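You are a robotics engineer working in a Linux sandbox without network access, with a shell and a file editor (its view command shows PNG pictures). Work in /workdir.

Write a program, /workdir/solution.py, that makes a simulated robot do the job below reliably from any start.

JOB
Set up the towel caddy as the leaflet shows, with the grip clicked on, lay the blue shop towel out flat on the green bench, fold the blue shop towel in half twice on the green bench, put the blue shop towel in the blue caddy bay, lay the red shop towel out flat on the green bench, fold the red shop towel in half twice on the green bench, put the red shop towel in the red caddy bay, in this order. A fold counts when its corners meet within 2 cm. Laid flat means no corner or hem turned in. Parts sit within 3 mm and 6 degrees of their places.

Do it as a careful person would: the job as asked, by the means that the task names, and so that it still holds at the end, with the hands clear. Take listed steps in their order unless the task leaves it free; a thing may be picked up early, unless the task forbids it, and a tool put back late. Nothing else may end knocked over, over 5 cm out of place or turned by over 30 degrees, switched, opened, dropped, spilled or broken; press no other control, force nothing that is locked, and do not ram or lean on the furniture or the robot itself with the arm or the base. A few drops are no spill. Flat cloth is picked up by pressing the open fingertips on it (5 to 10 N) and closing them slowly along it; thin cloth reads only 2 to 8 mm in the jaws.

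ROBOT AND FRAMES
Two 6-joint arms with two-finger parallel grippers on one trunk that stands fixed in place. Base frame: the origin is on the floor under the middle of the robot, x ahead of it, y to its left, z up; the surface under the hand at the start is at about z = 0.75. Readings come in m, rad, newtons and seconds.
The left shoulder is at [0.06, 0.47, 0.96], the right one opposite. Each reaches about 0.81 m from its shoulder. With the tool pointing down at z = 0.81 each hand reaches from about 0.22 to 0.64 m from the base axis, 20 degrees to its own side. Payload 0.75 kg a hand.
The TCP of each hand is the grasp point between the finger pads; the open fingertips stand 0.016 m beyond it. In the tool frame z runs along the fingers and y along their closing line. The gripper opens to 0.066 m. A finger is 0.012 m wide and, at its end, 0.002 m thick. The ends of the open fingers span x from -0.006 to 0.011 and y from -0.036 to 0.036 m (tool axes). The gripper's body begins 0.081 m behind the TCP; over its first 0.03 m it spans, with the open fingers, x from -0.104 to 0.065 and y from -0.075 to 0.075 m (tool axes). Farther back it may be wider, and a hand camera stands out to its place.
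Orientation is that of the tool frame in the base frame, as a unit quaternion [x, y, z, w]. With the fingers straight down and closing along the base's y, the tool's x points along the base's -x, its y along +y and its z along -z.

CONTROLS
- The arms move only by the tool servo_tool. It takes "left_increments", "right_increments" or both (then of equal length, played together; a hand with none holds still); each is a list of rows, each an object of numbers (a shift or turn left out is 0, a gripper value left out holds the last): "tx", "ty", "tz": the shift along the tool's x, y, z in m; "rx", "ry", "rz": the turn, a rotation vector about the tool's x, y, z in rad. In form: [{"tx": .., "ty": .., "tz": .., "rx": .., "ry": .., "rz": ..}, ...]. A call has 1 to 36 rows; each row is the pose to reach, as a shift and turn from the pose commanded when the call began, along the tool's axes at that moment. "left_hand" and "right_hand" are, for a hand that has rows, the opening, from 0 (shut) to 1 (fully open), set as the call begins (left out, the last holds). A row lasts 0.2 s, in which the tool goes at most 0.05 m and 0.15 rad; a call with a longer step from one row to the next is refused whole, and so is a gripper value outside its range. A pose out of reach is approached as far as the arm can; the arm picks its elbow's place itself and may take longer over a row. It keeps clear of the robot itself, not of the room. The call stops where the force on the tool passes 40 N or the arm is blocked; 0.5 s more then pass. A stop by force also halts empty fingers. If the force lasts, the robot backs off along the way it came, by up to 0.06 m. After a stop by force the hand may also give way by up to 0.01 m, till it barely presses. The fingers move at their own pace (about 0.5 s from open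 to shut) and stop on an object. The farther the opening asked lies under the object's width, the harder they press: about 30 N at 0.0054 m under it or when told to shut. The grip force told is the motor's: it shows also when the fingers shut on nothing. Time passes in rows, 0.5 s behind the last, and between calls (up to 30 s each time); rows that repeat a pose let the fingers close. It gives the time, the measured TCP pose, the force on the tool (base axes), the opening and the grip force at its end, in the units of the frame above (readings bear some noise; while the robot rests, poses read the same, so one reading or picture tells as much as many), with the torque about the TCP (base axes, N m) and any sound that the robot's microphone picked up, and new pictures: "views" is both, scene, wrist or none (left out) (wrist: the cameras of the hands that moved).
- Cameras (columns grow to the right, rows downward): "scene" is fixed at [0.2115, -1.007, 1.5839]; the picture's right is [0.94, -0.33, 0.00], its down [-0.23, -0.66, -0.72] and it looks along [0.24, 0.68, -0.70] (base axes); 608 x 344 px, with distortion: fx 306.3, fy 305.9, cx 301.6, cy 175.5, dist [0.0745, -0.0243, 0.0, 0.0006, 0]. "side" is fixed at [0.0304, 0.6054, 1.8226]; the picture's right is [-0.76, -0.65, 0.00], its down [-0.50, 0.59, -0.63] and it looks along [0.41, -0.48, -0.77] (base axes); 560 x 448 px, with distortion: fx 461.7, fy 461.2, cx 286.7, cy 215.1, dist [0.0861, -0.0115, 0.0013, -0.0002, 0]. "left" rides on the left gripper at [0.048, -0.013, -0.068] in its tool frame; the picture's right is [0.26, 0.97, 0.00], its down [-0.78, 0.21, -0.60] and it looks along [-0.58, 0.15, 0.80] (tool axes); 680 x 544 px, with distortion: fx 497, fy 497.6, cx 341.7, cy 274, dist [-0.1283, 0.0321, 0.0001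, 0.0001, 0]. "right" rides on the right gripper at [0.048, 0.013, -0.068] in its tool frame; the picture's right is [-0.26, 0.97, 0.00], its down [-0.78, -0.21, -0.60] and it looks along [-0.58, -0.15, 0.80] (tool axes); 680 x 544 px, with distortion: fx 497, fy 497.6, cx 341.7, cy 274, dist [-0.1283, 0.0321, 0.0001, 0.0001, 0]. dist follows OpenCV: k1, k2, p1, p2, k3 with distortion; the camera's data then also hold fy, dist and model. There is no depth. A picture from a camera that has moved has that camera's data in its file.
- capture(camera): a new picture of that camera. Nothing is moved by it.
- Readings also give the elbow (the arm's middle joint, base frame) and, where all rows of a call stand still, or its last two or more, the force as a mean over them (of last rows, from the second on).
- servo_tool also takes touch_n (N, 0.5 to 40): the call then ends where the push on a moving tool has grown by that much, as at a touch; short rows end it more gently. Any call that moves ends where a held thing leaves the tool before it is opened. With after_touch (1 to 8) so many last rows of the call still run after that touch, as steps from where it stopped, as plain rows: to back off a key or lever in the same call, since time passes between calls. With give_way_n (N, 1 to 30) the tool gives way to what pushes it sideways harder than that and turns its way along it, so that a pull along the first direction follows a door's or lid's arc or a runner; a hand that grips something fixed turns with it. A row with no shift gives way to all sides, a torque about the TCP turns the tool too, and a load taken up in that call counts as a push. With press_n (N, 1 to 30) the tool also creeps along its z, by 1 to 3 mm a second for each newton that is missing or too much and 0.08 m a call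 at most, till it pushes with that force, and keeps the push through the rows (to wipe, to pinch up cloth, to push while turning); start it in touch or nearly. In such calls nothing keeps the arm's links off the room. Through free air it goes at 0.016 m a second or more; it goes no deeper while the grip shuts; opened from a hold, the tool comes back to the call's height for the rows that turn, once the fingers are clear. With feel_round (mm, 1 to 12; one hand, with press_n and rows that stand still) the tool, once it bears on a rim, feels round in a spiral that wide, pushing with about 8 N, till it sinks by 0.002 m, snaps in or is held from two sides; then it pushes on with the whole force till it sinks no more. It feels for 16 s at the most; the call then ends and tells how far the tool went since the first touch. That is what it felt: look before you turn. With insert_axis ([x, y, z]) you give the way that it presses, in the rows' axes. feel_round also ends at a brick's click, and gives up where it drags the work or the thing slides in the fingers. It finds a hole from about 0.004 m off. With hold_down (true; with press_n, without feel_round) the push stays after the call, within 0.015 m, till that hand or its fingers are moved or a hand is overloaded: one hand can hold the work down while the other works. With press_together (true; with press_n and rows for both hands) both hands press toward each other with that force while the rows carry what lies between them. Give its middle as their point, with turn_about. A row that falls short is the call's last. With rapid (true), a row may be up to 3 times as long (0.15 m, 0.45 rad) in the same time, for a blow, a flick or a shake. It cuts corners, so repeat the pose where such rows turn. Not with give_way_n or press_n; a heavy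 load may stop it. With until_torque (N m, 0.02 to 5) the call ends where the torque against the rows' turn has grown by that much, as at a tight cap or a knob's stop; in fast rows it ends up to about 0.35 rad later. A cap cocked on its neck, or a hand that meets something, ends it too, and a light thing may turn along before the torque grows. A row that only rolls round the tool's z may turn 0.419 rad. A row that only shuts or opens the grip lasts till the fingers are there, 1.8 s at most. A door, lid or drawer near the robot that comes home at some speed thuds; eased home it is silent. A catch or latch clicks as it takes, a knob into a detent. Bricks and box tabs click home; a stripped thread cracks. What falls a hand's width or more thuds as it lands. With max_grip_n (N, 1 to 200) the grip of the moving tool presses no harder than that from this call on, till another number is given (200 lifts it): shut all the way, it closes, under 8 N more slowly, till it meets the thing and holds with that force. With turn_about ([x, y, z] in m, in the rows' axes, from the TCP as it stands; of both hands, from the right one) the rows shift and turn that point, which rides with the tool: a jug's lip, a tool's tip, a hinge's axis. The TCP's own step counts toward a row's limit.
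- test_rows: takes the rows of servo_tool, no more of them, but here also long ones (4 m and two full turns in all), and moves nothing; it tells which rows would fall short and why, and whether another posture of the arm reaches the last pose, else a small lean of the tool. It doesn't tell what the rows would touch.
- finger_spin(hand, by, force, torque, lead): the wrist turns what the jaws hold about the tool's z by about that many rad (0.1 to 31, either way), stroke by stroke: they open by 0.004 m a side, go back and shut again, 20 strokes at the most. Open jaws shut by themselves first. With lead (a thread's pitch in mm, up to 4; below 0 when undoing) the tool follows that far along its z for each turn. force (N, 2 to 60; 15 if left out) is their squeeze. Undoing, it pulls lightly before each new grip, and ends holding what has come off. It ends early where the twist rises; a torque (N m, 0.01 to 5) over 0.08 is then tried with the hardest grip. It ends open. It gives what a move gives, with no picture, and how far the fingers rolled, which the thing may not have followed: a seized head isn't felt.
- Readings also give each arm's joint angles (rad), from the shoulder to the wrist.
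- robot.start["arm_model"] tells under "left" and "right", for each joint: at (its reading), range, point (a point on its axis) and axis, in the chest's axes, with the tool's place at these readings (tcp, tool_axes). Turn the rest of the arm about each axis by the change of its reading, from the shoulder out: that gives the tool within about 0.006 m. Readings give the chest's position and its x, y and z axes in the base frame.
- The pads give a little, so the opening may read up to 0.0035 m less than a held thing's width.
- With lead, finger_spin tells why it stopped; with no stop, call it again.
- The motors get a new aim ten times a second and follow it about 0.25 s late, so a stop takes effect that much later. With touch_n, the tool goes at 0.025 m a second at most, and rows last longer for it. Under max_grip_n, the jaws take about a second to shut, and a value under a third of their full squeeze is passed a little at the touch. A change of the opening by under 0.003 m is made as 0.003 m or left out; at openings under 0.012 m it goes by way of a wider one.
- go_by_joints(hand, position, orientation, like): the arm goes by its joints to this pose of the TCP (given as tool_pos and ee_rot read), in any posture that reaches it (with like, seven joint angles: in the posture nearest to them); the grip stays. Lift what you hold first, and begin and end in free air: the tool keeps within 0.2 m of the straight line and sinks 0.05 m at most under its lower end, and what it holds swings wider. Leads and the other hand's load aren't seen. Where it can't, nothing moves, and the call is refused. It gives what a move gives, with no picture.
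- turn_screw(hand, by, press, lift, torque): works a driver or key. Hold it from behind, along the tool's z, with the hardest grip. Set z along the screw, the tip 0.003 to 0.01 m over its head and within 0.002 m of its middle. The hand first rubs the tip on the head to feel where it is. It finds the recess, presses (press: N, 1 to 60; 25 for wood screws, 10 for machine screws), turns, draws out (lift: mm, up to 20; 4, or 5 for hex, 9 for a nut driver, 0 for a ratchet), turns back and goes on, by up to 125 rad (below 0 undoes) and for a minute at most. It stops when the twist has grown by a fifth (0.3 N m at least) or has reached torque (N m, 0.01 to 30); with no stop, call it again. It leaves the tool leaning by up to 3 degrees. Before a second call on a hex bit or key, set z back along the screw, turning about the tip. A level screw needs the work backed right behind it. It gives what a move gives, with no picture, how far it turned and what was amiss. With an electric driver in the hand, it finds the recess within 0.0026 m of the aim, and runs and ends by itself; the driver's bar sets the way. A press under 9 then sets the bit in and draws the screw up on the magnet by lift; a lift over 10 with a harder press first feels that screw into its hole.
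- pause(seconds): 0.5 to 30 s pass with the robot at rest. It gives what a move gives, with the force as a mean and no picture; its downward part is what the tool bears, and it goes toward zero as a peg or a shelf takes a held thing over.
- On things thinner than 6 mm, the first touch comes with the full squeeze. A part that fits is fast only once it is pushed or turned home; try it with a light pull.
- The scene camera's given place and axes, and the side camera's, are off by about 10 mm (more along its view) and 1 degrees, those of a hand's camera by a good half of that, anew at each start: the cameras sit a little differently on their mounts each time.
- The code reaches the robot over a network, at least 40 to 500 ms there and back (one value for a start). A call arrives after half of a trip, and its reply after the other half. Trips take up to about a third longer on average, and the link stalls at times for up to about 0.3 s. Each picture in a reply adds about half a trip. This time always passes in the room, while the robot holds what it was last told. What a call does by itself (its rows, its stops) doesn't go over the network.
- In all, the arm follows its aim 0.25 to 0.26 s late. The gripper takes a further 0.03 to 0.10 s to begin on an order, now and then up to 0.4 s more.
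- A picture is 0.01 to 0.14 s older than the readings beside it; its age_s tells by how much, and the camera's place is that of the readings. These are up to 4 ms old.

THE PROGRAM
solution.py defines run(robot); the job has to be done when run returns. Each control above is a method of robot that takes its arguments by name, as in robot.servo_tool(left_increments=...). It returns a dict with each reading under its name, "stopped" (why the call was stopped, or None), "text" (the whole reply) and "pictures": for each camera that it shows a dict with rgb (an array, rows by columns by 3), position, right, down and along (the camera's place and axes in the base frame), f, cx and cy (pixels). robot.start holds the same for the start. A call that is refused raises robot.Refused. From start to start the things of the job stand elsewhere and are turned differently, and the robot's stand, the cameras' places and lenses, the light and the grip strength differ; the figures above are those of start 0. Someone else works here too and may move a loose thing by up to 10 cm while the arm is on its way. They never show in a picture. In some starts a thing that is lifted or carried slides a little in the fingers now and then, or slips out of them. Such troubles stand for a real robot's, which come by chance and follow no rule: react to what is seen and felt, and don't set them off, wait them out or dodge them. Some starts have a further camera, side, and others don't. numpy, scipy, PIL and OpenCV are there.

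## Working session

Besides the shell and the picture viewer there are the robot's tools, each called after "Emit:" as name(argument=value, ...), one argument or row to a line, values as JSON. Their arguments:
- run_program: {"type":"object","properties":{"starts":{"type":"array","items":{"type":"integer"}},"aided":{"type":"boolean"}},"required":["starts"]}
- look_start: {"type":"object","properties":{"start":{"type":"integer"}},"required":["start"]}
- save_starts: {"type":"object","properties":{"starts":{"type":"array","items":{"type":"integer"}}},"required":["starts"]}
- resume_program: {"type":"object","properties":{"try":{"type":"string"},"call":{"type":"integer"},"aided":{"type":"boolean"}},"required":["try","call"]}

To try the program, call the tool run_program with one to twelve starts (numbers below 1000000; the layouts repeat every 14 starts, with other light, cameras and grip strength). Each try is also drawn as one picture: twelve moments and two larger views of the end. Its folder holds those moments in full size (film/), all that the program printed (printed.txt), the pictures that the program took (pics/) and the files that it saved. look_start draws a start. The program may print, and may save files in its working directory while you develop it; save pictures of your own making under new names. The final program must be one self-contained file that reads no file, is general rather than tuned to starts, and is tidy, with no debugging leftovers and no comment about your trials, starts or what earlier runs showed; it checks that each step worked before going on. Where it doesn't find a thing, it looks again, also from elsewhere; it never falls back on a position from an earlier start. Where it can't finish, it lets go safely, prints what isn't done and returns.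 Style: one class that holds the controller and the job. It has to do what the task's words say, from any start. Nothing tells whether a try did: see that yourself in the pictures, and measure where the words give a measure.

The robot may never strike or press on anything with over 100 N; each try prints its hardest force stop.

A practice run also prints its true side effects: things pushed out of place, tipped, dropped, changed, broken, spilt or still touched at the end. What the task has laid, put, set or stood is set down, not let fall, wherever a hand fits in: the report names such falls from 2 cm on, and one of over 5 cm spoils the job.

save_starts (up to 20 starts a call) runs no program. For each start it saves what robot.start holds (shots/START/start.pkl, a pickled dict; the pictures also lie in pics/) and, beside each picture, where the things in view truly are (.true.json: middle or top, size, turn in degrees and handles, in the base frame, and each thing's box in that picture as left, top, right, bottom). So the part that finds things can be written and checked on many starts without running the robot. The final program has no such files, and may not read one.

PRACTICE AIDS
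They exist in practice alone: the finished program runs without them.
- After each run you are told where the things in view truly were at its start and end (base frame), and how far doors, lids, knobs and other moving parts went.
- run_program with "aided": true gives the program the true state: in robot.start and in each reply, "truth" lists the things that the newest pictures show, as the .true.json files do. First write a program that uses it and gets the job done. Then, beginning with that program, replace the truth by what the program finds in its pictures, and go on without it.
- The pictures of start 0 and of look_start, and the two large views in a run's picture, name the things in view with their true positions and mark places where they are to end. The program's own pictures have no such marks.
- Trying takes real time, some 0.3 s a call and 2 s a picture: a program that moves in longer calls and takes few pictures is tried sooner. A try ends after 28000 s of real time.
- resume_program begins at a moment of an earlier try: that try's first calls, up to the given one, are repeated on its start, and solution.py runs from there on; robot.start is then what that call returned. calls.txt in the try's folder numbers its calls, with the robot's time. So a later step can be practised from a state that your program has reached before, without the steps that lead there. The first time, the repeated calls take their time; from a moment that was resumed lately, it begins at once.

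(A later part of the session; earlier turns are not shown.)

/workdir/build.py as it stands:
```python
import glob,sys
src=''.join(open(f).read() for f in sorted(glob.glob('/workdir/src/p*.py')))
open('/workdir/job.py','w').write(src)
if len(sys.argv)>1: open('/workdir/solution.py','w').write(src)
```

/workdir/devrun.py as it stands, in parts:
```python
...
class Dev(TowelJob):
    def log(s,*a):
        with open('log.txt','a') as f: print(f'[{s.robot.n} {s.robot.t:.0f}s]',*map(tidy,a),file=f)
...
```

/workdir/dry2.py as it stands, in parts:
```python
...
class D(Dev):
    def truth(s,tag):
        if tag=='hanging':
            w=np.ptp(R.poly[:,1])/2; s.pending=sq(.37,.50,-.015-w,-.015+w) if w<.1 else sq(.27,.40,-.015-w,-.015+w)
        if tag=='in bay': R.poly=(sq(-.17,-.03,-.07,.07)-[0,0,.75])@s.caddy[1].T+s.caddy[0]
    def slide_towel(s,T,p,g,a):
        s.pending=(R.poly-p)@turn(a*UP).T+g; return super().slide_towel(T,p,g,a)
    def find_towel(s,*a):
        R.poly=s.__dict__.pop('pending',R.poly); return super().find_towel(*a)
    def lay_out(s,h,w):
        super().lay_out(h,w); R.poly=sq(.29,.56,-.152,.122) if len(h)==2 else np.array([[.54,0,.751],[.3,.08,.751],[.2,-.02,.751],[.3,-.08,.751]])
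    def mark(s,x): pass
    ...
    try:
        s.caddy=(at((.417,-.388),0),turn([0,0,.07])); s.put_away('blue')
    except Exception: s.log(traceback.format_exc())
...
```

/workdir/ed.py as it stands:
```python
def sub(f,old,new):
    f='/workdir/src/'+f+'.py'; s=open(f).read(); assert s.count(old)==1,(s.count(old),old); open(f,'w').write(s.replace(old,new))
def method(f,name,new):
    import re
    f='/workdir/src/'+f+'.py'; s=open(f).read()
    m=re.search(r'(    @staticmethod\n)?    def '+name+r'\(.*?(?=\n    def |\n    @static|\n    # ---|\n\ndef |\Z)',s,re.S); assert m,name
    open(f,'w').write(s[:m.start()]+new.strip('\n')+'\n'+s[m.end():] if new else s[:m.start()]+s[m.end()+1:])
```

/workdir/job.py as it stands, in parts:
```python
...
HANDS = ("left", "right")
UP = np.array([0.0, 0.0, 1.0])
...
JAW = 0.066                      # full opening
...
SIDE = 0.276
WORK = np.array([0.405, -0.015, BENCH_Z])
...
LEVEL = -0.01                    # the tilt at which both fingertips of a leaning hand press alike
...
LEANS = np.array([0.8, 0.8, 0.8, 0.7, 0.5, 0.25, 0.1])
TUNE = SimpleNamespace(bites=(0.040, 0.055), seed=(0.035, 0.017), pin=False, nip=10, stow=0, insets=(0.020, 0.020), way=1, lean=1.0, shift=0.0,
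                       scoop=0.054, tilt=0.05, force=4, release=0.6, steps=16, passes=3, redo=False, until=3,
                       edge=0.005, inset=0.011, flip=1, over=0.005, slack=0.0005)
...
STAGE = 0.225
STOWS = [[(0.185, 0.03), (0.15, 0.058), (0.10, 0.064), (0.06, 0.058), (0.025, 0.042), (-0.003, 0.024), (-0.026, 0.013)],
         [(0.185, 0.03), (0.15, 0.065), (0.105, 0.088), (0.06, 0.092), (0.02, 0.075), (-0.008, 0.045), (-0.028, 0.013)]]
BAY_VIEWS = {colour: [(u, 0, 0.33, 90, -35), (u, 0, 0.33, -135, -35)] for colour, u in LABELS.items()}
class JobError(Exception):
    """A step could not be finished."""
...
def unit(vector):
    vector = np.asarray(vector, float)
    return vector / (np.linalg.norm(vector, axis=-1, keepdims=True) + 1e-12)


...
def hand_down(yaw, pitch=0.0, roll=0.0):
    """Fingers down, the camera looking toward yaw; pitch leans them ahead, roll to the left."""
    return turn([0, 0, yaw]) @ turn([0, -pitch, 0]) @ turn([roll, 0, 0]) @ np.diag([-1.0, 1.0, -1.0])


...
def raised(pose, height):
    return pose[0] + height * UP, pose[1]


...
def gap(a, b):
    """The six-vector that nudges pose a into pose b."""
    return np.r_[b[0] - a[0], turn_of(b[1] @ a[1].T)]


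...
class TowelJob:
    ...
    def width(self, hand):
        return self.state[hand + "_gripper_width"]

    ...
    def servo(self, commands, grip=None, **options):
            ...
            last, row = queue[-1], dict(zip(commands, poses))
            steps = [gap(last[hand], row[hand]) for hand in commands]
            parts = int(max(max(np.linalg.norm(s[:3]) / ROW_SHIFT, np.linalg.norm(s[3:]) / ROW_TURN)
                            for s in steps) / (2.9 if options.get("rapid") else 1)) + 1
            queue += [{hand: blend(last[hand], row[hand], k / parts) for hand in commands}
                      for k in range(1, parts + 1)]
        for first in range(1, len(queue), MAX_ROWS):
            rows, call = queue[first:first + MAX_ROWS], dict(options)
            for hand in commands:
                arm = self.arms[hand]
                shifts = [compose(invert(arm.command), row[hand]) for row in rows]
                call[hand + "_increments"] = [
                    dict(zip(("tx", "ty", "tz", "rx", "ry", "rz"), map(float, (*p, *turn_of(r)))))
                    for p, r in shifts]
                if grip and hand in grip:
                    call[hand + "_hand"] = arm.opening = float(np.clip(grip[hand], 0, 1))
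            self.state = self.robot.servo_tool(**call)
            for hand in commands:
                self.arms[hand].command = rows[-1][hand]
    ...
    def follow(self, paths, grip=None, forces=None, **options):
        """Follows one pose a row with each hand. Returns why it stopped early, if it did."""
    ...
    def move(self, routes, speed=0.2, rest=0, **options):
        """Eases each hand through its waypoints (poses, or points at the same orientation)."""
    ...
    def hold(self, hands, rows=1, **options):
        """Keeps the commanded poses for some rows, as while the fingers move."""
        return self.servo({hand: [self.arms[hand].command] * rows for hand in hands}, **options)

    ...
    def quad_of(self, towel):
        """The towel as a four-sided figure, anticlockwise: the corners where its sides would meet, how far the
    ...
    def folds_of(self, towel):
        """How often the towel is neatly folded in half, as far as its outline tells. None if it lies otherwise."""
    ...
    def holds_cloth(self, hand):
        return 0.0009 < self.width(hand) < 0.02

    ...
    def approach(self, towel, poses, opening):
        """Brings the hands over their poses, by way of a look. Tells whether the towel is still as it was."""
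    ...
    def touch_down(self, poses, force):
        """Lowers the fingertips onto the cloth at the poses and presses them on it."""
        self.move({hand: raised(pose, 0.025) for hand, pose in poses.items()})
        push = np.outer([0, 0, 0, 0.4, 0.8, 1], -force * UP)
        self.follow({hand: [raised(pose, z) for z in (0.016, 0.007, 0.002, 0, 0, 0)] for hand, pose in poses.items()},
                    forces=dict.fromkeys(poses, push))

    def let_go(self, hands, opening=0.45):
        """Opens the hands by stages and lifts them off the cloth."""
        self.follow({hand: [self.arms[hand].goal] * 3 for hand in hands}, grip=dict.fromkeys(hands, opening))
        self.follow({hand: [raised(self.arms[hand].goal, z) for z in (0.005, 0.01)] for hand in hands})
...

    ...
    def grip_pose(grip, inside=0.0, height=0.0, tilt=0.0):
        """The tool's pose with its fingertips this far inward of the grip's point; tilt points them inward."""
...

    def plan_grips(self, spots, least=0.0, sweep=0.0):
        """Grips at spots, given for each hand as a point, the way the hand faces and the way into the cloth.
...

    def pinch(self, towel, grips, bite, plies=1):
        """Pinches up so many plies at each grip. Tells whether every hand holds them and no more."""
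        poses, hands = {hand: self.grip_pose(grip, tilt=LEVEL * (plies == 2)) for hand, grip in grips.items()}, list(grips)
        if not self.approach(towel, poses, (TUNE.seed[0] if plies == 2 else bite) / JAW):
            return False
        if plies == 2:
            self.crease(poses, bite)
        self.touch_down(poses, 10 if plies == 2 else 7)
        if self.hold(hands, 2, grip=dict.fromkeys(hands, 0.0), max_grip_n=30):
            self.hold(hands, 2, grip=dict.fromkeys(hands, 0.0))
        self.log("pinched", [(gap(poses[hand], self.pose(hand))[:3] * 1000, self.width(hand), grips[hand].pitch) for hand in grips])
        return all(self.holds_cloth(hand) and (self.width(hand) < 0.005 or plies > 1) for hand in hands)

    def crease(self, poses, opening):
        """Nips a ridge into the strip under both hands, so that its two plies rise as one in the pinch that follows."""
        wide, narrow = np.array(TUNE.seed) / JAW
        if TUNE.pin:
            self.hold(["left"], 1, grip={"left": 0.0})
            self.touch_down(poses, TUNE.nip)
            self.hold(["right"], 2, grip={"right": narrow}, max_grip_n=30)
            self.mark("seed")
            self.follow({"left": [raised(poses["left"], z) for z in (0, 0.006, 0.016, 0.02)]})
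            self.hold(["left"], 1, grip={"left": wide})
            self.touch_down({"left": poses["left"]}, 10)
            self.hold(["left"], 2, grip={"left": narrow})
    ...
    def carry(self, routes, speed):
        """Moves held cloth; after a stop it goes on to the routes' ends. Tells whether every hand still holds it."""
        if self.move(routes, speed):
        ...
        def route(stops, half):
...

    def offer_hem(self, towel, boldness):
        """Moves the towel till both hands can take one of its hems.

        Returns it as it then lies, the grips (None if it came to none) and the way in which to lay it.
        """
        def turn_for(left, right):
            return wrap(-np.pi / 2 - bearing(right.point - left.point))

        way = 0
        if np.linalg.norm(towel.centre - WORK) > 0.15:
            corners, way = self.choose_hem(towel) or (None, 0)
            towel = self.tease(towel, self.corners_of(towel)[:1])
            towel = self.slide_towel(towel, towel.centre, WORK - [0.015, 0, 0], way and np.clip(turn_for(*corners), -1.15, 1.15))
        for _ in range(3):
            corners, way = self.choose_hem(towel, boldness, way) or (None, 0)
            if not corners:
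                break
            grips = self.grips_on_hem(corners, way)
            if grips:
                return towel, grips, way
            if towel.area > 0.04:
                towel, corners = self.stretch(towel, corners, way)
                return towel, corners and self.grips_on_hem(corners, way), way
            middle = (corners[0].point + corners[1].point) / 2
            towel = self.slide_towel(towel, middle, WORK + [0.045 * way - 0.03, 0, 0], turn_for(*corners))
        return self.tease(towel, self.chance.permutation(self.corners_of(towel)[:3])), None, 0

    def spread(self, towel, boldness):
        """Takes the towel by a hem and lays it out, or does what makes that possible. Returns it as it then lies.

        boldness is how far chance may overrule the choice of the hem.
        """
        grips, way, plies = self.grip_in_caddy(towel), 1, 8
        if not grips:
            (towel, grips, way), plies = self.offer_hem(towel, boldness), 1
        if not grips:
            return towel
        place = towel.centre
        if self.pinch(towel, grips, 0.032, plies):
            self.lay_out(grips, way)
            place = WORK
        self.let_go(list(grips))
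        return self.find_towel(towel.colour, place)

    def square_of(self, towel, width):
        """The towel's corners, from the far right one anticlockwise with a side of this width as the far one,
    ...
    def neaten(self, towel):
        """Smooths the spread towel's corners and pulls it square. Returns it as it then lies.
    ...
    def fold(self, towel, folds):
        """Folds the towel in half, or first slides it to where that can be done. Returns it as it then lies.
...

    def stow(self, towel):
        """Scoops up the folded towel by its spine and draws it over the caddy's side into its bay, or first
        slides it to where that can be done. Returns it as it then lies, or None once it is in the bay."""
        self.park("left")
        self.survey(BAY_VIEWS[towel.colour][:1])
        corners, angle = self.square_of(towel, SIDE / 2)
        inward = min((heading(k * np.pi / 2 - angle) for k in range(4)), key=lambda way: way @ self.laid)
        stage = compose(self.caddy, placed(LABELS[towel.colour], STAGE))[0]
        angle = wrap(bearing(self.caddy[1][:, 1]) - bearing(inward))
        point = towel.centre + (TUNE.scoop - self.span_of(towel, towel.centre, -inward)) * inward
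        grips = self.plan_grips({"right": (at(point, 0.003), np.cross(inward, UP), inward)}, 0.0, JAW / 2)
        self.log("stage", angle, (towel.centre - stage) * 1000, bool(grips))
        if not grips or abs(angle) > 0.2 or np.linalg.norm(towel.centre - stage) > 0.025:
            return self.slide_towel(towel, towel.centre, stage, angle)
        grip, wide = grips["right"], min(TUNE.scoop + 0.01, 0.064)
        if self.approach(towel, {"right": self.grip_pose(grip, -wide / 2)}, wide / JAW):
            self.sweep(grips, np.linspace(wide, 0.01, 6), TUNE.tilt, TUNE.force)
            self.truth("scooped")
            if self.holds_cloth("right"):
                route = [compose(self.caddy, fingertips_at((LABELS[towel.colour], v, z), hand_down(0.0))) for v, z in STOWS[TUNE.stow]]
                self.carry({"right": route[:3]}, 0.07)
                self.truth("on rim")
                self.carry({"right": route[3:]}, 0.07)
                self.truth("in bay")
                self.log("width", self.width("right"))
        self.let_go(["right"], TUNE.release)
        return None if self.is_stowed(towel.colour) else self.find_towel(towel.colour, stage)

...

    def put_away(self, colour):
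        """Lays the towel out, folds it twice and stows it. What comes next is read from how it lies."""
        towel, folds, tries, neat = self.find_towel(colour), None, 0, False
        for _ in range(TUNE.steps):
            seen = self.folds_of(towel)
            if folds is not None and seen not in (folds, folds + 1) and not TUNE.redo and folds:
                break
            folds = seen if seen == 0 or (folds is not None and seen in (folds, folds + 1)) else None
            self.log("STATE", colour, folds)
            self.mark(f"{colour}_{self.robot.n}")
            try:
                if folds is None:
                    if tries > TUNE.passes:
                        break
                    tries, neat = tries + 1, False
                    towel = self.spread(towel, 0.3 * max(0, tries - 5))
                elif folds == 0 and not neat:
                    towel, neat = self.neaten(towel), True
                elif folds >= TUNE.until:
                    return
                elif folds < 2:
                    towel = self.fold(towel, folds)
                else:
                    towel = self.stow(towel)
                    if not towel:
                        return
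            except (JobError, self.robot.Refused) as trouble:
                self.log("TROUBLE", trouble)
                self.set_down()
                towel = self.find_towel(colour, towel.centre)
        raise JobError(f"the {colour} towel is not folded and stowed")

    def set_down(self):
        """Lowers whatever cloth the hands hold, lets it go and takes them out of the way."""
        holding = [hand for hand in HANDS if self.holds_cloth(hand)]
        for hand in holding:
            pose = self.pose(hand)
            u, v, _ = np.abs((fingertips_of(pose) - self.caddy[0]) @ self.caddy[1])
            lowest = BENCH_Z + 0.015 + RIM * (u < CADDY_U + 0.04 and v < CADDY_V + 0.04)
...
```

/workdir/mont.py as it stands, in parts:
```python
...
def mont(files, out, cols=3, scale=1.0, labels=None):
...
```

View /workdir/v/a.png

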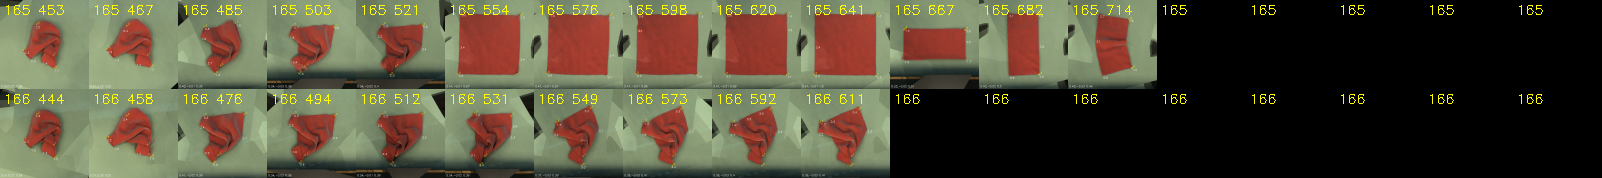

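```bash
cd /workdir; grep -A200 "VARIANT red" runs/072_start166/log.txt | grep -v "unmoved\|saved" | cut -c1-220 | head -60; python3 - <<'E'
from mont import mont
F=[f'runs/072_start166/o_{n}.png' for n in (476,494,512,531,549,573)]+[f'runs/072_start165/o_{n}.png' for n in (485,503,521)]
mont(F,'v/a.png',5,0.95,[f[-15:] for f in F])
E
```

```text
[431 764s] VARIANT red {'pin': False, 'nip': 15, 'stow': 1}
[444 788s] SEEN red area 0.273 sides [140, 173, 137, 144] curl [-4, -2, 19, 8] bend [29, 7, 10, 11] TRUE [[[396, 220, 2], [456, 223, 1], [594, 300, 1], [478, 359, 1]], 0.28, 0.797, 'maxd', 214]
[444 788s] STATE red None
[444 788s] pairs [[1.6, [0.479, 0.36], [0.594, 0.309]], [2.6, [0.441, 0.329], [0.594, 0.309]], [3.0, [0.479, 0.36], [0.401, 0.228]]]
[450 799s] towed [[[-0.544, -1.0, 0.256], [489.4, 407.3, 751.2]]]
[458 812s] SEEN red area 0.32 sides [207, 180, 122, 150] curl [-3, 7, 15, 11] bend [26, 5, 16, 7] TRUE [[[404, 212, 2], [459, 227, 1], [589, 321, 1], [486, 412, 1]], 0.32, 0.8, 'maxd', 216]
[466 823s] slide left 13 -65.9 0.0 0.0
[476 845s] SEEN red area 0.373 sides [202, 175, 135, 202] curl [3, 6, 8, 9] bend [22, 9, 3, 8] TRUE [[[274, 24, 1], [310, 0, 1], [494, -117, 12], [488, 65, 1]], 0.39, 0.794, 'maxd', 262]
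[476 845s] pairs [[1.5, [0.488, 0.0682], [0.498, -0.0728]], [1.5, [0.488, 0.0682], [0.494, -0.116]], [2.3, [0.488, 0.0682], [0.395, -0.106]]]
[482 857s] MISS None {'right': [-2.0, -2.0, -7.0]}
[484 859s] MISS None {'right': [-2.0, -2.0, -5.0]}
[485 861s] slide right 13 -4.3 0.0 0.000603
[494 876s] SEEN red area 0.386 sides [158, 153, 215, 208] curl [7, 10, 13, 5] bend [7, 9, 6, 22] TRUE [[[207, 25, 1], [243, -1, 1], [421, -134, 10], [429, 51, 1]], 0.39, 0.795, 'maxd', 267]
[494 876s] pairs [[0.959, [0.428, 0.0528], [0.421, -0.134]], [1.6, [0.428, 0.0528], [0.426, -0.0871]], [1.9, [0.428, 0.0528], [0.329, -0.122]]]
[500 887s] MISS None {'right': [-1.0, -2.0, -5.0]}
[503 891s] slide right 13 2.4 0.0 0.00165
[512 905s] SEEN red area 0.389 sides [209, 153, 157, 215] curl [8, 6, 13, 13] bend [20, 10, 10, 6] TRUE [[[200, 32, 1], [237, 10, 1], [425, -109, 10], [425, 68, 1]], 0.39, 0.79, 'maxd', 266]
[512 905s] pairs [[1.0, [0.424, 0.0701], [0.425, -0.109]], [2.1, [0.424, 0.0701], [0.327, -0.104]], [2.9, [0.202, 0.035], [0.424, 0.0701]]]
[520 919s] pinched [[[-1.6, -2.4, 1.3], 0.0, 0.2], [[1.8, 2.8, 2.6], 0.0015, 0.6]]
[531 938s] SEEN red area 0.384 sides [171, 146, 202, 210] curl [4, 13, 15, 10] bend [18, 10, 7, 19] TRUE [[[201, 26, 8], [240, 5, 1], [421, -113, 17], [433, 51, 6]], 0.39, 0.791, 'maxd', 260]
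[531 938s] STATE red None
[531 938s] pairs [[4.6, [0.434, 0.0523], [0.333, -0.107]], [6.4, [0.253, 0.0724], [0.434, 0.0523]], [7.1, [0.253, 0.0724], [0.333, -0.107]]]
[540 954s] slide right 13 32.2 0.0 0.00134
[549 970s] SEEN red area 0.384 sides [206, 188, 133, 206] curl [13, 6, 8, 15] bend [26, 14, 4, 8] TRUE [[[229, -40, 5], [271, -47, 1], [486, -79, 16], [424, 74, 6]], 0.39, 0.791, 'maxd', 260]
[549 970s] pairs [[2.6, [0.422, 0.0769], [0.396, -0.114]], [6.5, [0.422, 0.0769], [0.23, -0.0333]], [7.1, [0.23, -0.0333], [0.396, -0.114]]]
[557 990s] pinched [[[0.303, -0.114, 0.487], 0.0019, 0.2], [[-0.787, 0.551, 3.0], 0.0044, 0.35]]
[558] TEXT ['stopped in row 4 (right hand): the held thing left the tool; the commanded pose is now the measured one']
[558 992s] MISS stopped in row 4 (right hand): the held thing left the tool; the commanded pose is now the measured one {'left': [1.0, 0.0, -33.0], 'right': [2.0, 0.0, -34.0]}
[561 996s] lost early [0.0019, 0.0]
[573 1018s] SEEN red area 0.4 sides [215, 149, 147, 224] curl [21, -14, 15, 13] bend [28, 23, 2, 8] TRUE [[[231, -52, 9], [275, -55, 1], [486, -90, 16], [428, 77, 4]], 0.41, 0.791, 'maxd', 258]
[573 1018s] STATE red None
[573 1018s] pairs [[4.1, [0.428, 0.0783], [0.394, -0.121]]]
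[581 1038s] pinched [[[-0.708, -1.4, 0.463], 0.0008, 0.2], [[-1.4, 1.2, 2.9], 0.0032, 0.25]]
[592 1059s] SEEN red area 0.4 sides [217, 137, 148, 231] curl [22, -18, 13, 15] bend [30, 19, 6, 6] TRUE [[[231, -56, 13], [276, -60, 1], [484, -93, 16], [426, 79, 6]], 0.4, 0.791, 'maxd', 256]
[592 1059s] STATE red None
[592 1059s] pairs [[4.2, [0.424, 0.0824], [0.393, -0.125]]]
[600 1079s] pinched [[[-1.8, -2.2, 1.1], 0.0013, 0.2], [[-1.4, 2.0, 3.1], 0.0053, 0.2]]
[611 1100s] SEEN red area 0.403 sides [220, 143, 145, 226] curl [23, -16, 14, 11] bend [30, 20, 7, 6] TRUE [[[231, -55, 17], [275, -60, 1], [484, -92, 15], [426, 81, 9]], 0.41, 0.791, 'maxd', 256]
[611 1100s] STATE red None
[611 1100s] TOWEL FAILED red the red towel is not folded and stowed
```

View /workdir/v/a.png

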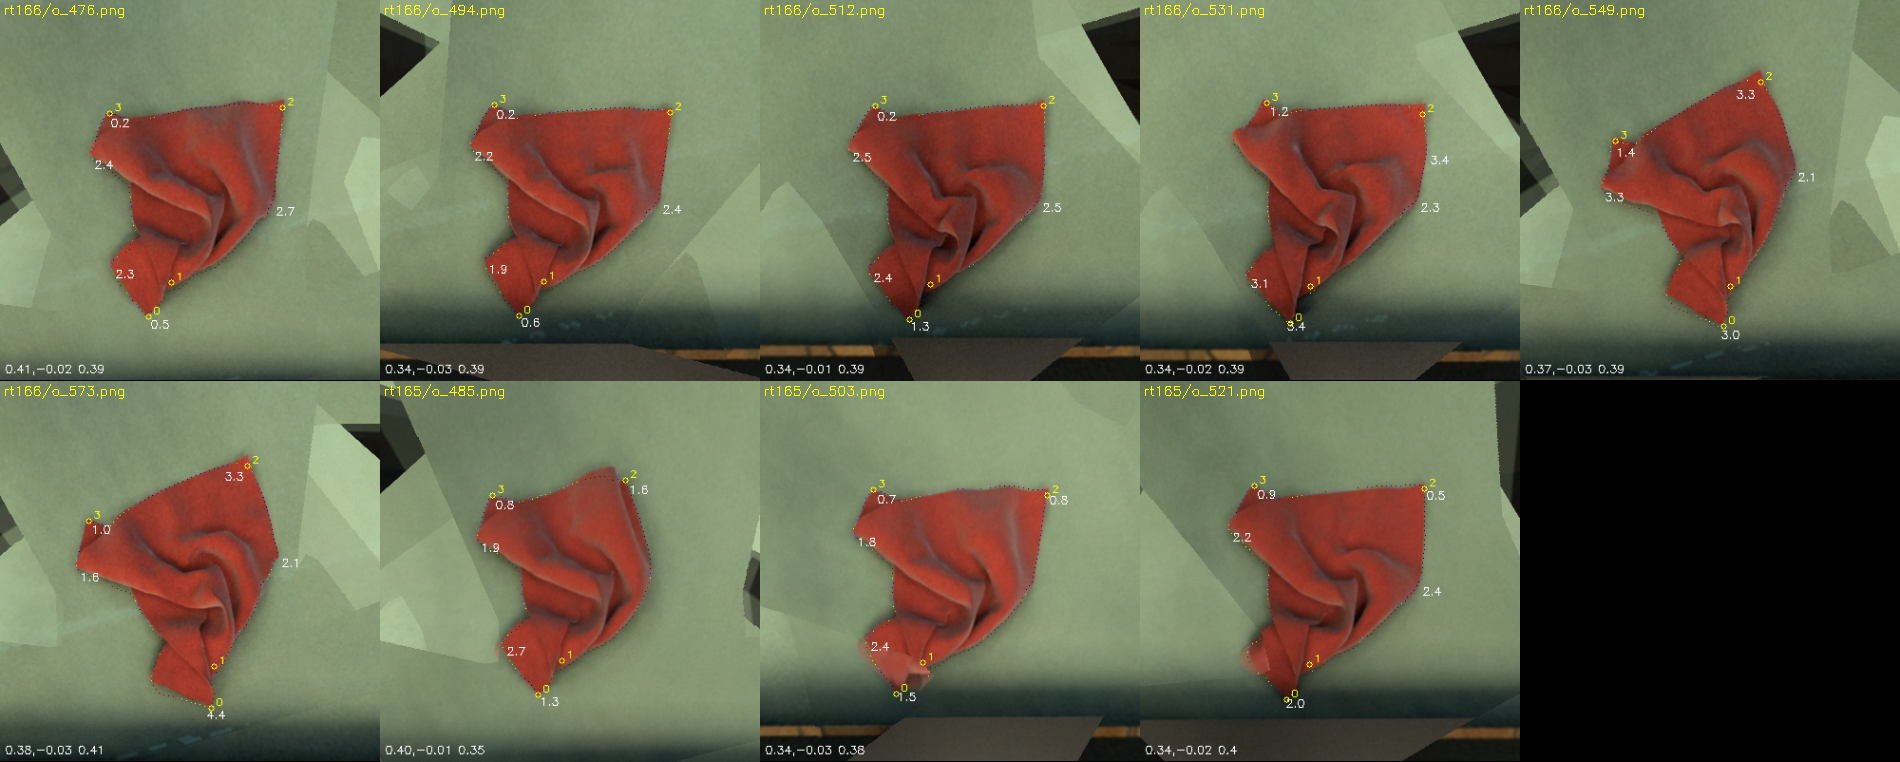

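```bash
cd /workdir; cat > t48.py <<'E'
import glob,re,ast,numpy as np,sys
rows=[]
for d in sorted(glob.glob('runs/0[67]*')):
    try: L=open(d+'/log.txt').read().split('\n')
    except: continue
    prev=''
    for i,l in enumerate(L):
        if 'widths' in l: prev='w'
        m=re.search(r"SEEN (\w+) area (\S+) sides (\[.*?\]) curl (\[.*?\]) bend (\[.*?\]) TRUE \[(\[\[.*?\]\])",l)
        if m:
            if prev=='w' and float(m[2])<0.36:
                C=np.array(ast.literal_eval(m[6])); d3=max(np.linalg.norm(a-b) for a in C for b in C); d2=max(np.linalg.norm((a-b)[:2]) for a in C for b in C)
                rows.append((d3,d2,float(m[2]),ast.literal_eval(m[3]),ast.literal_eval(m[4]),ast.literal_eval(m[5]),d[5:],m[1]))
            prev=''
rows.sort()
for r_ in rows:
    if r_[0]<45 and r_[6]>'063': print(round(r_[0]),round(r_[1]),r_[2],r_[3],r_[4],r_[5],r_[6][:3]+r_[6][-4:],r_[7][0])
print(len(rows))
E
python3 t48.py
```

```text
10 9 0.252 [139, 141, 137, 137] [2, 3, 4, 2] [1, 1, 1, 1] 072t170 b
11 7 0.253 [140, 139, 138, 141] [4, 2, 3, 3] [1, 1, 1, 1] 072t166 b
11 11 0.241 [143, 129, 136, 135] [3, 4, 3, 5] [1, 1, 2, 2] 066t122 b
11 6 0.251 [138, 138, 138, 140] [4, 1, 5, 5] [1, 2, 2, 2] 068t138 b
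12 12 0.252 [142, 141, 135, 136] [4, 5, 5, 2] [1, 1, 2, 2] 072t168 b
12 10 0.246 [139, 136, 137, 138] [4, 2, 3, 3] [0, 1, 2, 1] 069t160 b
13 11 0.248 [141, 138, 138, 135] [5, 2, 3, 6] [1, 1, 2, 3] 069t154 b
13 10 0.255 [141, 138, 138, 141] [3, 2, 5, 2] [1, 2, 2, 1] 069t149 b
14 6 0.252 [142, 137, 141, 134] [3, 3, 4, 5] [1, 1, 3, 1] 072t163 r
14 9 0.246 [140, 138, 135, 136] [3, 2, 3, 7] [1, 1, 2, 5] 072t167 b
14 14 0.235 [145, 135, 131, 127] [9, 1, 3, 6] [1, 1, 2, 2] 066t117 b
14 13 0.257 [142, 145, 136, 136] [3, 7, 1, 4] [2, 1, 2, 1] 063t106 b
15 14 0.259 [144, 146, 142, 133] [2, 9, 4, 4] [6, 1, 1, 3] 068t141 b
15 12 0.252 [141, 145, 136, 135] [10, 7, 2, 3] [6, 1, 1, 5] 068t144 b
15 15 0.259 [142, 141, 145, 135] [2, 6, 5, 3] [2, 1, 1, 2] 067t125 b
16 16 0.247 [141, 141, 137, 133] [3, 5, 5, 2] [1, 1, 2, 1] 063t108 b
17 10 0.252 [146, 136, 136, 139] [3, 6, 1, 1] [1, 2, 2, 2] 063t109 r
17 17 0.254 [144, 140, 134, 142] [8, 3, 4, 5] [2, 1, 2, 3] 072t163 b
17 15 0.246 [142, 140, 138, 130] [3, 2, 6, 3] [1, 3, 3, 1] 069t157 b
18 16 0.249 [146, 139, 135, 134] [3, 6, 3, 3] [2, 1, 2, 1] 063t102 b
18 16 0.256 [140, 148, 138, 138] [3, 5, 9, 3] [1, 3, 1, 1] 068t148 b
19 15 0.254 [145, 137, 137, 138] [4, 4, 3, 2] [1, 2, 2, 2] 072t170 r
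19 19 0.253 [140, 150, 138, 131] [4, 7, 4, 6] [1, 2, 1, 4] 069t156 b
19 18 0.26 [145, 148, 135, 137] [2, 10, 2, 3] [9, 1, 1, 1] 069t153 b
19 18 0.252 [142, 142, 135, 137] [4, 3, 8, 1] [1, 1, 4, 1] 069t152 b
20 20 0.239 [139, 139, 123, 139] [6, 3, 5, 1] [1, 2, 2, 2] 068t140 b
20 20 0.261 [140, 147, 141, 139] [4, 3, 3, 6] [1, 1, 1, 4] 072t171 b
20 20 0.264 [141, 143, 144, 140] [3, 5, 6, 5] [2, 1, 2, 1] 072t167 r
21 20 0.254 [139, 139, 140, 142] [6, 6, 5, 4] [1, 3, 2, 2] 067t136 b
21 21 0.254 [139, 144, 140, 136] [2, 3, 7, 5] [1, 2, 1, 1] 072t165 b
22 22 0.259 [144, 147, 136, 137] [1, 12, 6, 3] [4, 1, 3, 1] 068t139 b
22 21 0.258 [147, 151, 136, 131] [3, 11, 5, 8] [7, 1, 1, 4] 072t164 b
22 21 0.261 [145, 141, 139, 139] [5, 5, 0, 5] [1, 2, 4, 1] 063t101 r
23 22 0.253 [138, 144, 142, 136] [4, 4, 11, 6] [2, 2, 3, 2] 068t145 b
23 23 0.251 [136, 147, 140, 134] [7, 4, 9, 4] [6, 1, 6, 3] 069t159 b
24 24 0.26 [147, 145, 136, 138] [9, 6, 5, 3] [1, 3, 3, 8] 072t164 r
24 23 0.26 [147, 145, 137, 137] [4, 8, 4, 4] [6, 1, 1, 1] 068t147 b
24 24 0.251 [143, 141, 136, 135] [6, 1, 4, 3] [1, 1, 4, 5] 069t155 b
24 23 0.264 [145, 155, 137, 136] [5, 10, 4, 6] [1, 5, 3, 2] 068t143 b
25 23 0.262 [135, 161, 137, 137] [0, 11, 4, 4] [1, 8, 1, 2] 063t111 r
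25 25 0.255 [149, 146, 135, 133] [9, 11, 1, 10] [1, 4, 5, 6] 066t116 b
25 24 0.249 [134, 142, 140, 138] [3, 2, 8, 5] [1, 2, 1, 3] 063t104 b
26 24 0.25 [145, 138, 140, 133] [4, 3, 5, 1] [1, 1, 4, 1] 063t103 r
26 25 0.268 [146, 150, 138, 142] [8, 8, 5, 4] [2, 5, 2, 1] 063t107 r
26 24 0.262 [144, 143, 140, 139] [3, 4, 3, 3] [2, 1, 1, 1] 072t171 r
27 25 0.263 [149, 148, 138, 134] [2, 10, 5, 8] [1, 3, 2, 6] 065t110 b
27 27 0.25 [139, 148, 134, 135] [5, 4, 10, 1] [1, 2, 6, 2] 066t118 b
28 28 0.261 [145, 154, 136, 134] [2, 13, 4, 3] [1, 11, 1, 1] 068t142 b
28 28 0.263 [146, 157, 136, 135] [3, 14, 4, 4] [0, 13, 2, 1] 069t150 b
30 28 0.261 [147, 157, 138, 132] [2, 18, 7, 4] [2, 14, 3, 2] 066t114 b
30 29 0.263 [136, 160, 141, 135] [3, 6, 14, 6] [3, 13, 1, 2] 072t169 b
30 30 0.244 [139, 156, 144, 115] [1, 7, 10, 4] [1, 5, 2, 1] 067t134 b
31 31 0.257 [137, 162, 134, 134] [2, 12, 12, 2] [1, 12, 4, 1] 066t115 b
32 31 0.254 [150, 146, 138, 128] [2, 12, 6, 4] [1, 11, 3, 1] 064t110 b
33 33 0.262 [142, 161, 138, 133] [1, 17, 3, 5] [1, 17, 2, 2] 068t137 b
34 34 0.285 [149, 130, 152, 159] [16, -4, 13, 6] [18, 1, 10, 2] 069t151 b
35 34 0.269 [148, 161, 140, 130] [4, 16, 6, 4] [15, 1, 3, 1] 063t105 r
35 31 0.279 [144, 158, 140, 144] [6, 9, 2, 6] [1, 9, 3, 4] 072t168 r
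36 36 0.259 [152, 153, 131, 136] [5, 16, 3, 7] [1, 15, 2, 3] 063t112 b
36 35 0.248 [133, 149, 142, 131] [5, 5, 15, 1] [1, 2, 11, 2] 063t110 b
36 36 0.272 [158, 159, 136, 134] [4, 23, 4, 4] [2, 19, 3, 1] 068t146 b
36 35 0.267 [153, 154, 135, 136] [1, 20, 2, 2] [1, 12, 1, 2] 066t113 b
41 41 0.263 [135, 142, 162, 135] [3, 4, 17, 6] [1, 1, 17, 2] 066t119 b
77
```

```bash
cd /workdir; cat > e1.py <<'E'
from ed import *
sub('p2_motion','''                for hand in commands:
                    self.arms[hand].lost = True
''','''                for arm in self.arms.values():
                    arm.lost = True
''')
method('p7_towel','pinch','''    def pinch(self, towel, grips, bite, plies=1):
        """Pinches up so many plies at each grip; a hand that gets nothing tries again a little farther in.

        Tells whether every hand holds them and no more.
        """
        poses = {hand: self.grip_pose(grip, tilt=LEVEL * (plies == 2)) for hand, grip in grips.items()}
        if not self.approach(towel, poses, (TUNE.seed[0] if plies == 2 else bite) / JAW):
            return False
        if plies == 2:
            self.crease(grips, poses, bite)
        for attempt in range(3):
            if attempt:
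                self.move({hand: raised(pose, 0.02) for hand, pose in poses.items()}, 0.1)
                self.hold(list(poses), grip=dict.fromkeys(poses, bite / JAW))
            self.touch_down(poses, 10 if plies == 2 else 7)
            if self.hold(list(poses), 2, grip=dict.fromkeys(poses, 0.0), max_grip_n=30):
                self.hold(list(poses), 2, grip=dict.fromkeys(poses, 0.0))
            self.log("pinched", [(gap(poses[hand], self.pose(hand))[:3] * 1000, self.width(hand), grips[hand].pitch) for hand in poses])
            poses = {hand: (pose[0] + 0.003 * (grips[hand].along + grips[hand].inward), pose[1])
                     for hand, pose in poses.items() if not self.holds_cloth(hand)}
            if not poses:
                return plies > 1 or max(map(self.width, grips)) < 0.005
        return False
''')
method('p7_towel','crease','''    def crease(self, grips, poses, opening):
        """Nips a crease into the strip under both hands and strokes it flat again, so that its two plies rise
        as one in the pinch that follows."""
        for shift in TUNE.nips:
            spots = {hand: (pose[0] + shift * grips[hand].inward, pose[1]) for hand, pose in poses.items()}
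            self.touch_down(spots, 10)
            self.hold(HANDS, 2, grip=dict.fromkeys(HANDS, TUNE.seed[1] / JAW), max_grip_n=30)
            self.mark("seed")
            self.hold(HANDS, 2, grip=dict.fromkeys(HANDS, TUNE.seed[0] / JAW))
            self.follow({hand: [raised(pose, z) for z in (0, 0, 0.002, 0.008, 0.016, 0.02)] for hand, pose in spots.items()})
        self.hold(HANDS, grip=dict.fromkeys(HANDS, opening / JAW))
''')
sub('p0_head','seed=(0.035, 0.017), pin=False, nip=10, stow=0,','seed=(0.032, 0.015), nips=(0.0,), stow=2, force_redo=False,')
sub('p0_head','shift=0.0,','shift=0.0022,')
sub('p0_head','''STOWS = [[(0.185, 0.03), (0.15, 0.058), (0.10, 0.064), (0.06, 0.058), (0.025, 0.042), (-0.003, 0.024), (-0.026, 0.013)],
         [(0.185, 0.03), (0.15, 0.065), (0.105, 0.088), (0.06, 0.092), (0.02, 0.075), (-0.008, 0.045), (-0.028, 0.013)]]''',
'''STOWS = [[],
         [(0.185, 0.03, 0), (0.15, 0.065, 0), (0.105, 0.088, 0), (0.06, 0.092, 0), (0.02, 0.075, 0), (-0.008, 0.045, 0), (-0.028, 0.013, 0)],
         [(0.185, 0.03, 0), (0.16, 0.085, 0.15), (0.125, 0.14, 0.3), (0.07, 0.158, 0.3), (0.056, 0.115, 0.3), (0.03, 0.092, 0.3),
          (0.003, 0.065, 0.25), (-0.016, 0.038, 0.12), (-0.028, 0.013, 0)],
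         [(0.185, 0.03, 0), (0.155, 0.08, 0.3), (0.115, 0.125, 0.6), (0.055, 0.135, 0.7), (0.035, 0.10, 0.7), (0.01, 0.072, 0.55),
          (-0.012, 0.042, 0.3), (-0.028, 0.013, 0)]]''')
sub('p7_towel','''hand_down(0.0))) for v, z in STOWS[TUNE.stow]]
                self.carry({"right": route[:3]}, 0.07)
                self.truth("on rim")
                self.carry({"right": route[3:]}, 0.07)''','''hand_down(0.0, 0.0, lean)))
                         for v, z, lean in STOWS[TUNE.stow]]
                self.carry({"right": route[:4]}, 0.07)
                self.truth("on rim")
                self.carry({"right": route[4:]}, 0.07)''')
sub('p7_towel','def offer_hem(self, towel, boldness):','def offer_hem(self, towel, boldness, way):')
sub('p7_towel','''        way = 0
        if np.linalg.norm(towel.centre - WORK) > 0.15:''','''        if np.linalg.norm(towel.centre - WORK) > 0.15:''')
sub('p7_towel','def spread(self, towel, boldness):','def spread(self, towel, boldness, favoured=0):')
sub('p7_towel','self.offer_hem(towel, boldness), 1','self.offer_hem(towel, boldness, favoured), 1')
sub('p7_towel','''    def stow(self, towel):''','''    def is_trim(self, towel):
        """Whether no ply sticks out of the twice folded towel."""
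        quad = self.quad_of(towel)
        return quad.sides.max() + quad.curls.max() + quad.bends.max() < SIDE / 2 + 0.024

    def unfold(self, towel):
        """Takes a badly folded towel by the top of its open end, lays it out as a strip and turns the strip's hem
        away from the robot. Returns it as it then lies."""
        _, _, left, right = self.square_of(towel, SIDE / 2)[0]
        along = unit(right - left)
        ahead = np.cross(UP, along)
        grips = self.plan_grips({"left": (left + 0.02 * along + 0.03 * ahead, along, ahead),
                                 "right": (right - 0.02 * along + 0.03 * ahead, -along, ahead)}, 0.35)
        if not grips:
            return towel
        if self.pinch(towel, grips, 0.032, 4):
            self.lay_out(grips, -1)
        self.let_go(HANDS)
        towel = self.find_towel(towel.colour, WORK)
        return self.slide_towel(towel, towel.centre, WORK, np.pi / 2)

    def stow(self, towel):''')
method('p7_towel','put_away','''    def put_away(self, colour):
        """Lays the towel out, folds it twice and stows it. What comes next is read from how it lies."""
        towel, folds, tries, neat, redone = self.find_towel(colour), None, 0, False, 0
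        for _ in range(TUNE.steps):
            seen, favoured = self.folds_of(towel), 0
            packed = folds == 1 and towel.area < 0.4 * SIDE ** 2
            if packed and redone < TUNE.redo and (seen != 2 or not self.is_trim(towel) or TUNE.force_redo):
                self.log("REDO", seen, self.is_trim(towel))
                towel, seen, favoured, redone, tries = self.unfold(towel), None, 1, redone + 1, 0
            elif packed and TUNE.until > 2 and np.abs(self.quad_of(towel).sides - SIDE / 2).max() < 0.03:
                seen = 2
            elif folds and seen not in (folds, folds + 1):
                break
            folds = seen if seen == 0 or (folds is not None and seen in (folds, folds + 1)) else None
            self.log("STATE", colour, folds)
            self.mark(f"{colour}_{self.robot.n}")
            try:
                if folds is None:
                    if tries > TUNE.passes:
                        break
                    tries, neat = tries + 1, False
                    towel = self.spread(towel, 0.3 * max(0, tries - 5), favoured)
                elif folds == 0 and not neat:
                    towel, neat = self.neaten(towel), True
                elif folds >= TUNE.until:
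                    return
                elif folds < 2:
                    towel = self.fold(towel, folds)
                else:
                    towel = self.stow(towel)
                    if not towel:
                        return
            except (JobError, self.robot.Refused) as trouble:
                self.log("TROUBLE", trouble)
                self.set_down()
                towel = self.find_towel(colour, towel.centre)
        raise JobError(f"the {colour} towel is not folded and stowed")
''')
E
PYTHONPATH=. python3 e1.py; python3 build.py; cat dry2.py | head -60; cat an9.py
```

```text
"""kinematic dry run of the cloth code with a drawn towel"""
import sys,os,pickle,json,shutil; sys.path.insert(0,'/workdir')
src=open('/workdir/dry.py').read().split("shutil.rmtree")[0]; ARGS=sys.argv[1:]; sys.argv=sys.argv[:1]; exec(src)
from devrun import *
for a in ARGS: exec(a)
class Dry2(Dry):
    def capture(s,camera):
        o=super().capture(camera); p=o['pictures'][camera]; o['truth']=None
        v=SimpleNamespace(lens=np.array([[p['f'],0,p['cx']],[0,p['fy'],p['cy']],[0,0,1]]),dist=np.array(p['dist']))
        im=np.zeros((544,680,3),np.uint8); im[:]=(105,120,93)
        P=np.concatenate([np.linspace(a,b,20) for a,b in zip(s.poly,np.roll(s.poly,-1,0))])
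        cv2.fillPoly(im,[np.clip(project(v,TowelJob.read_camera(p),P)*16,-50000,50000).astype(np.int32)],(55,90,128),cv2.LINE_AA,4); p['rgb']=im; return o
def sq(x0,x1,y0,y1): return np.array([[x1,y0,.751],[x1,y1,.751],[x0,y1,.751],[x0,y0,.751]])
class D(Dev):
    def truth(s,tag):
        if tag=='hanging':
            w=np.ptp(R.poly[:,1])/2; s.pending=sq(.37,.50,-.015-w,-.015+w) if w<.1 else sq(.27,.40,-.015-w,-.015+w)
        if tag=='in bay': R.poly=(sq(-.17,-.03,-.07,.07)-[0,0,.75])@s.caddy[1].T+s.caddy[0]
    def slide_towel(s,T,p,g,a):
        s.pending=(R.poly-p)@turn(a*UP).T+g; return super().slide_towel(T,p,g,a)
    def find_towel(s,*a):
        R.poly=s.__dict__.pop('pending',R.poly); return super().find_towel(*a)
    def lay_out(s,h,w):
        super().lay_out(h,w); R.poly=sq(.29,.56,-.152,.122) if len(h)==2 else np.array([[.54,0,.751],[.3,.08,.751],[.2,-.02,.751],[.3,-.08,.751]])
    def mark(s,x): pass
    def survey(s,P): return [s.view_caddy(*p) or print('NO VIEW',p) for p in P]
    def track_caddy(s,v): return True
shutil.rmtree('/tmp/dry',ignore_errors=True); os.makedirs('/tmp/dry'); os.chdir('/tmp/dry')
for poly in ([[.38,.222],[.33,.25],[.31,.33],[.265,.32],[.27,.19],[.245,.17],[.245,.111],[.3,.111],[.35,.16]],):
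    R=Dry2(); R.poly=np.c_[poly,np.full(len(poly),.751)]; s=D(Counting(R))
    for a in s.arms.values(): a.gains=np.ones(3,np.float32)
    try:
        s.caddy=(at((.417,-.388),0),turn([0,0,.07])); s.put_away('blue')
    except Exception: s.log(traceback.format_exc())
print(''.join(l[:200].rstrip()+'\n' for l in open('log.txt') if 'MISS' not in l and 'unmoved' not in l and '~^' not in l))
# one line per towel: variant, passes, fold 1 gap, plumb, fold 2, stow
import sys,glob,re,numpy as np
f=lambda a:str(np.round(a).astype(int).tolist()).replace(' ','')
def arr(l,tag): return np.array(eval('[['+l.split(tag)[1].split('[[',1)[1].lstrip('[').split(']]')[0]+']]'),float)
mx=lambda C:round(max(np.linalg.norm(a-b) for a in C for b in C))
for d in sorted(glob.glob(f'runs/{sys.argv[1]}*')):
    T=open(d+'/log.txt').read(); k=d[14:]
    for l in T.split('\n'):
        if 'FAILED' in l or 'TROUBLE' in l or 'Error' in l: print(k,'  !',l[:110])
    for part in T.split('VARIANT')[1:]:
        L=part.split('\n'); v=re.sub("[{}' :]",'',L[0]); out=[k,v,'st',''.join(x.split()[-1][0] for x in L if 'STATE' in x)]
        I=[i for i,l in enumerate(L) if 'TRUE plumb' in l and [x for x in L[:i] if 'STATE' in x][-1].endswith(' 1')]
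        if I:
            i=I[-1]; A=arr([x for x in L[:i] if 'SEEN' in x][-1],'TRUE'); P=arr(L[i],'plumb'); S=[arr(x,'TRUE') for x in L[i:] if 'SEEN' in x and 'TRUE [[' in x]
            o=np.argsort(-A[:,0]); BO,LI=sorted(o[:2],key=lambda k:-A[k,2]); TO,UI=sorted(o[2:],key=lambda k:-A[k,2]); K=[LI,UI,TO]
            def rel(C,e): e=np.array(e,float); n=np.cross([0,0,1],e); return f((C[K]-C[BO])@e)+f((C[K]-C[BO])@n)+'z'+f(C[[BO]+K,2])+' =%d'%mx(C)
            out+=['f1',mx(A[[BO,LI]]),mx(A[[UI,TO]]),'plumb',f(P[[BO]+K,2]),'F2',rel(S[0],[-1,0,0])]
            if S[-1][:,1].mean()<-230: out+=['BAY',rel(S[-1],[0,1,0])]
        print(*out)
```

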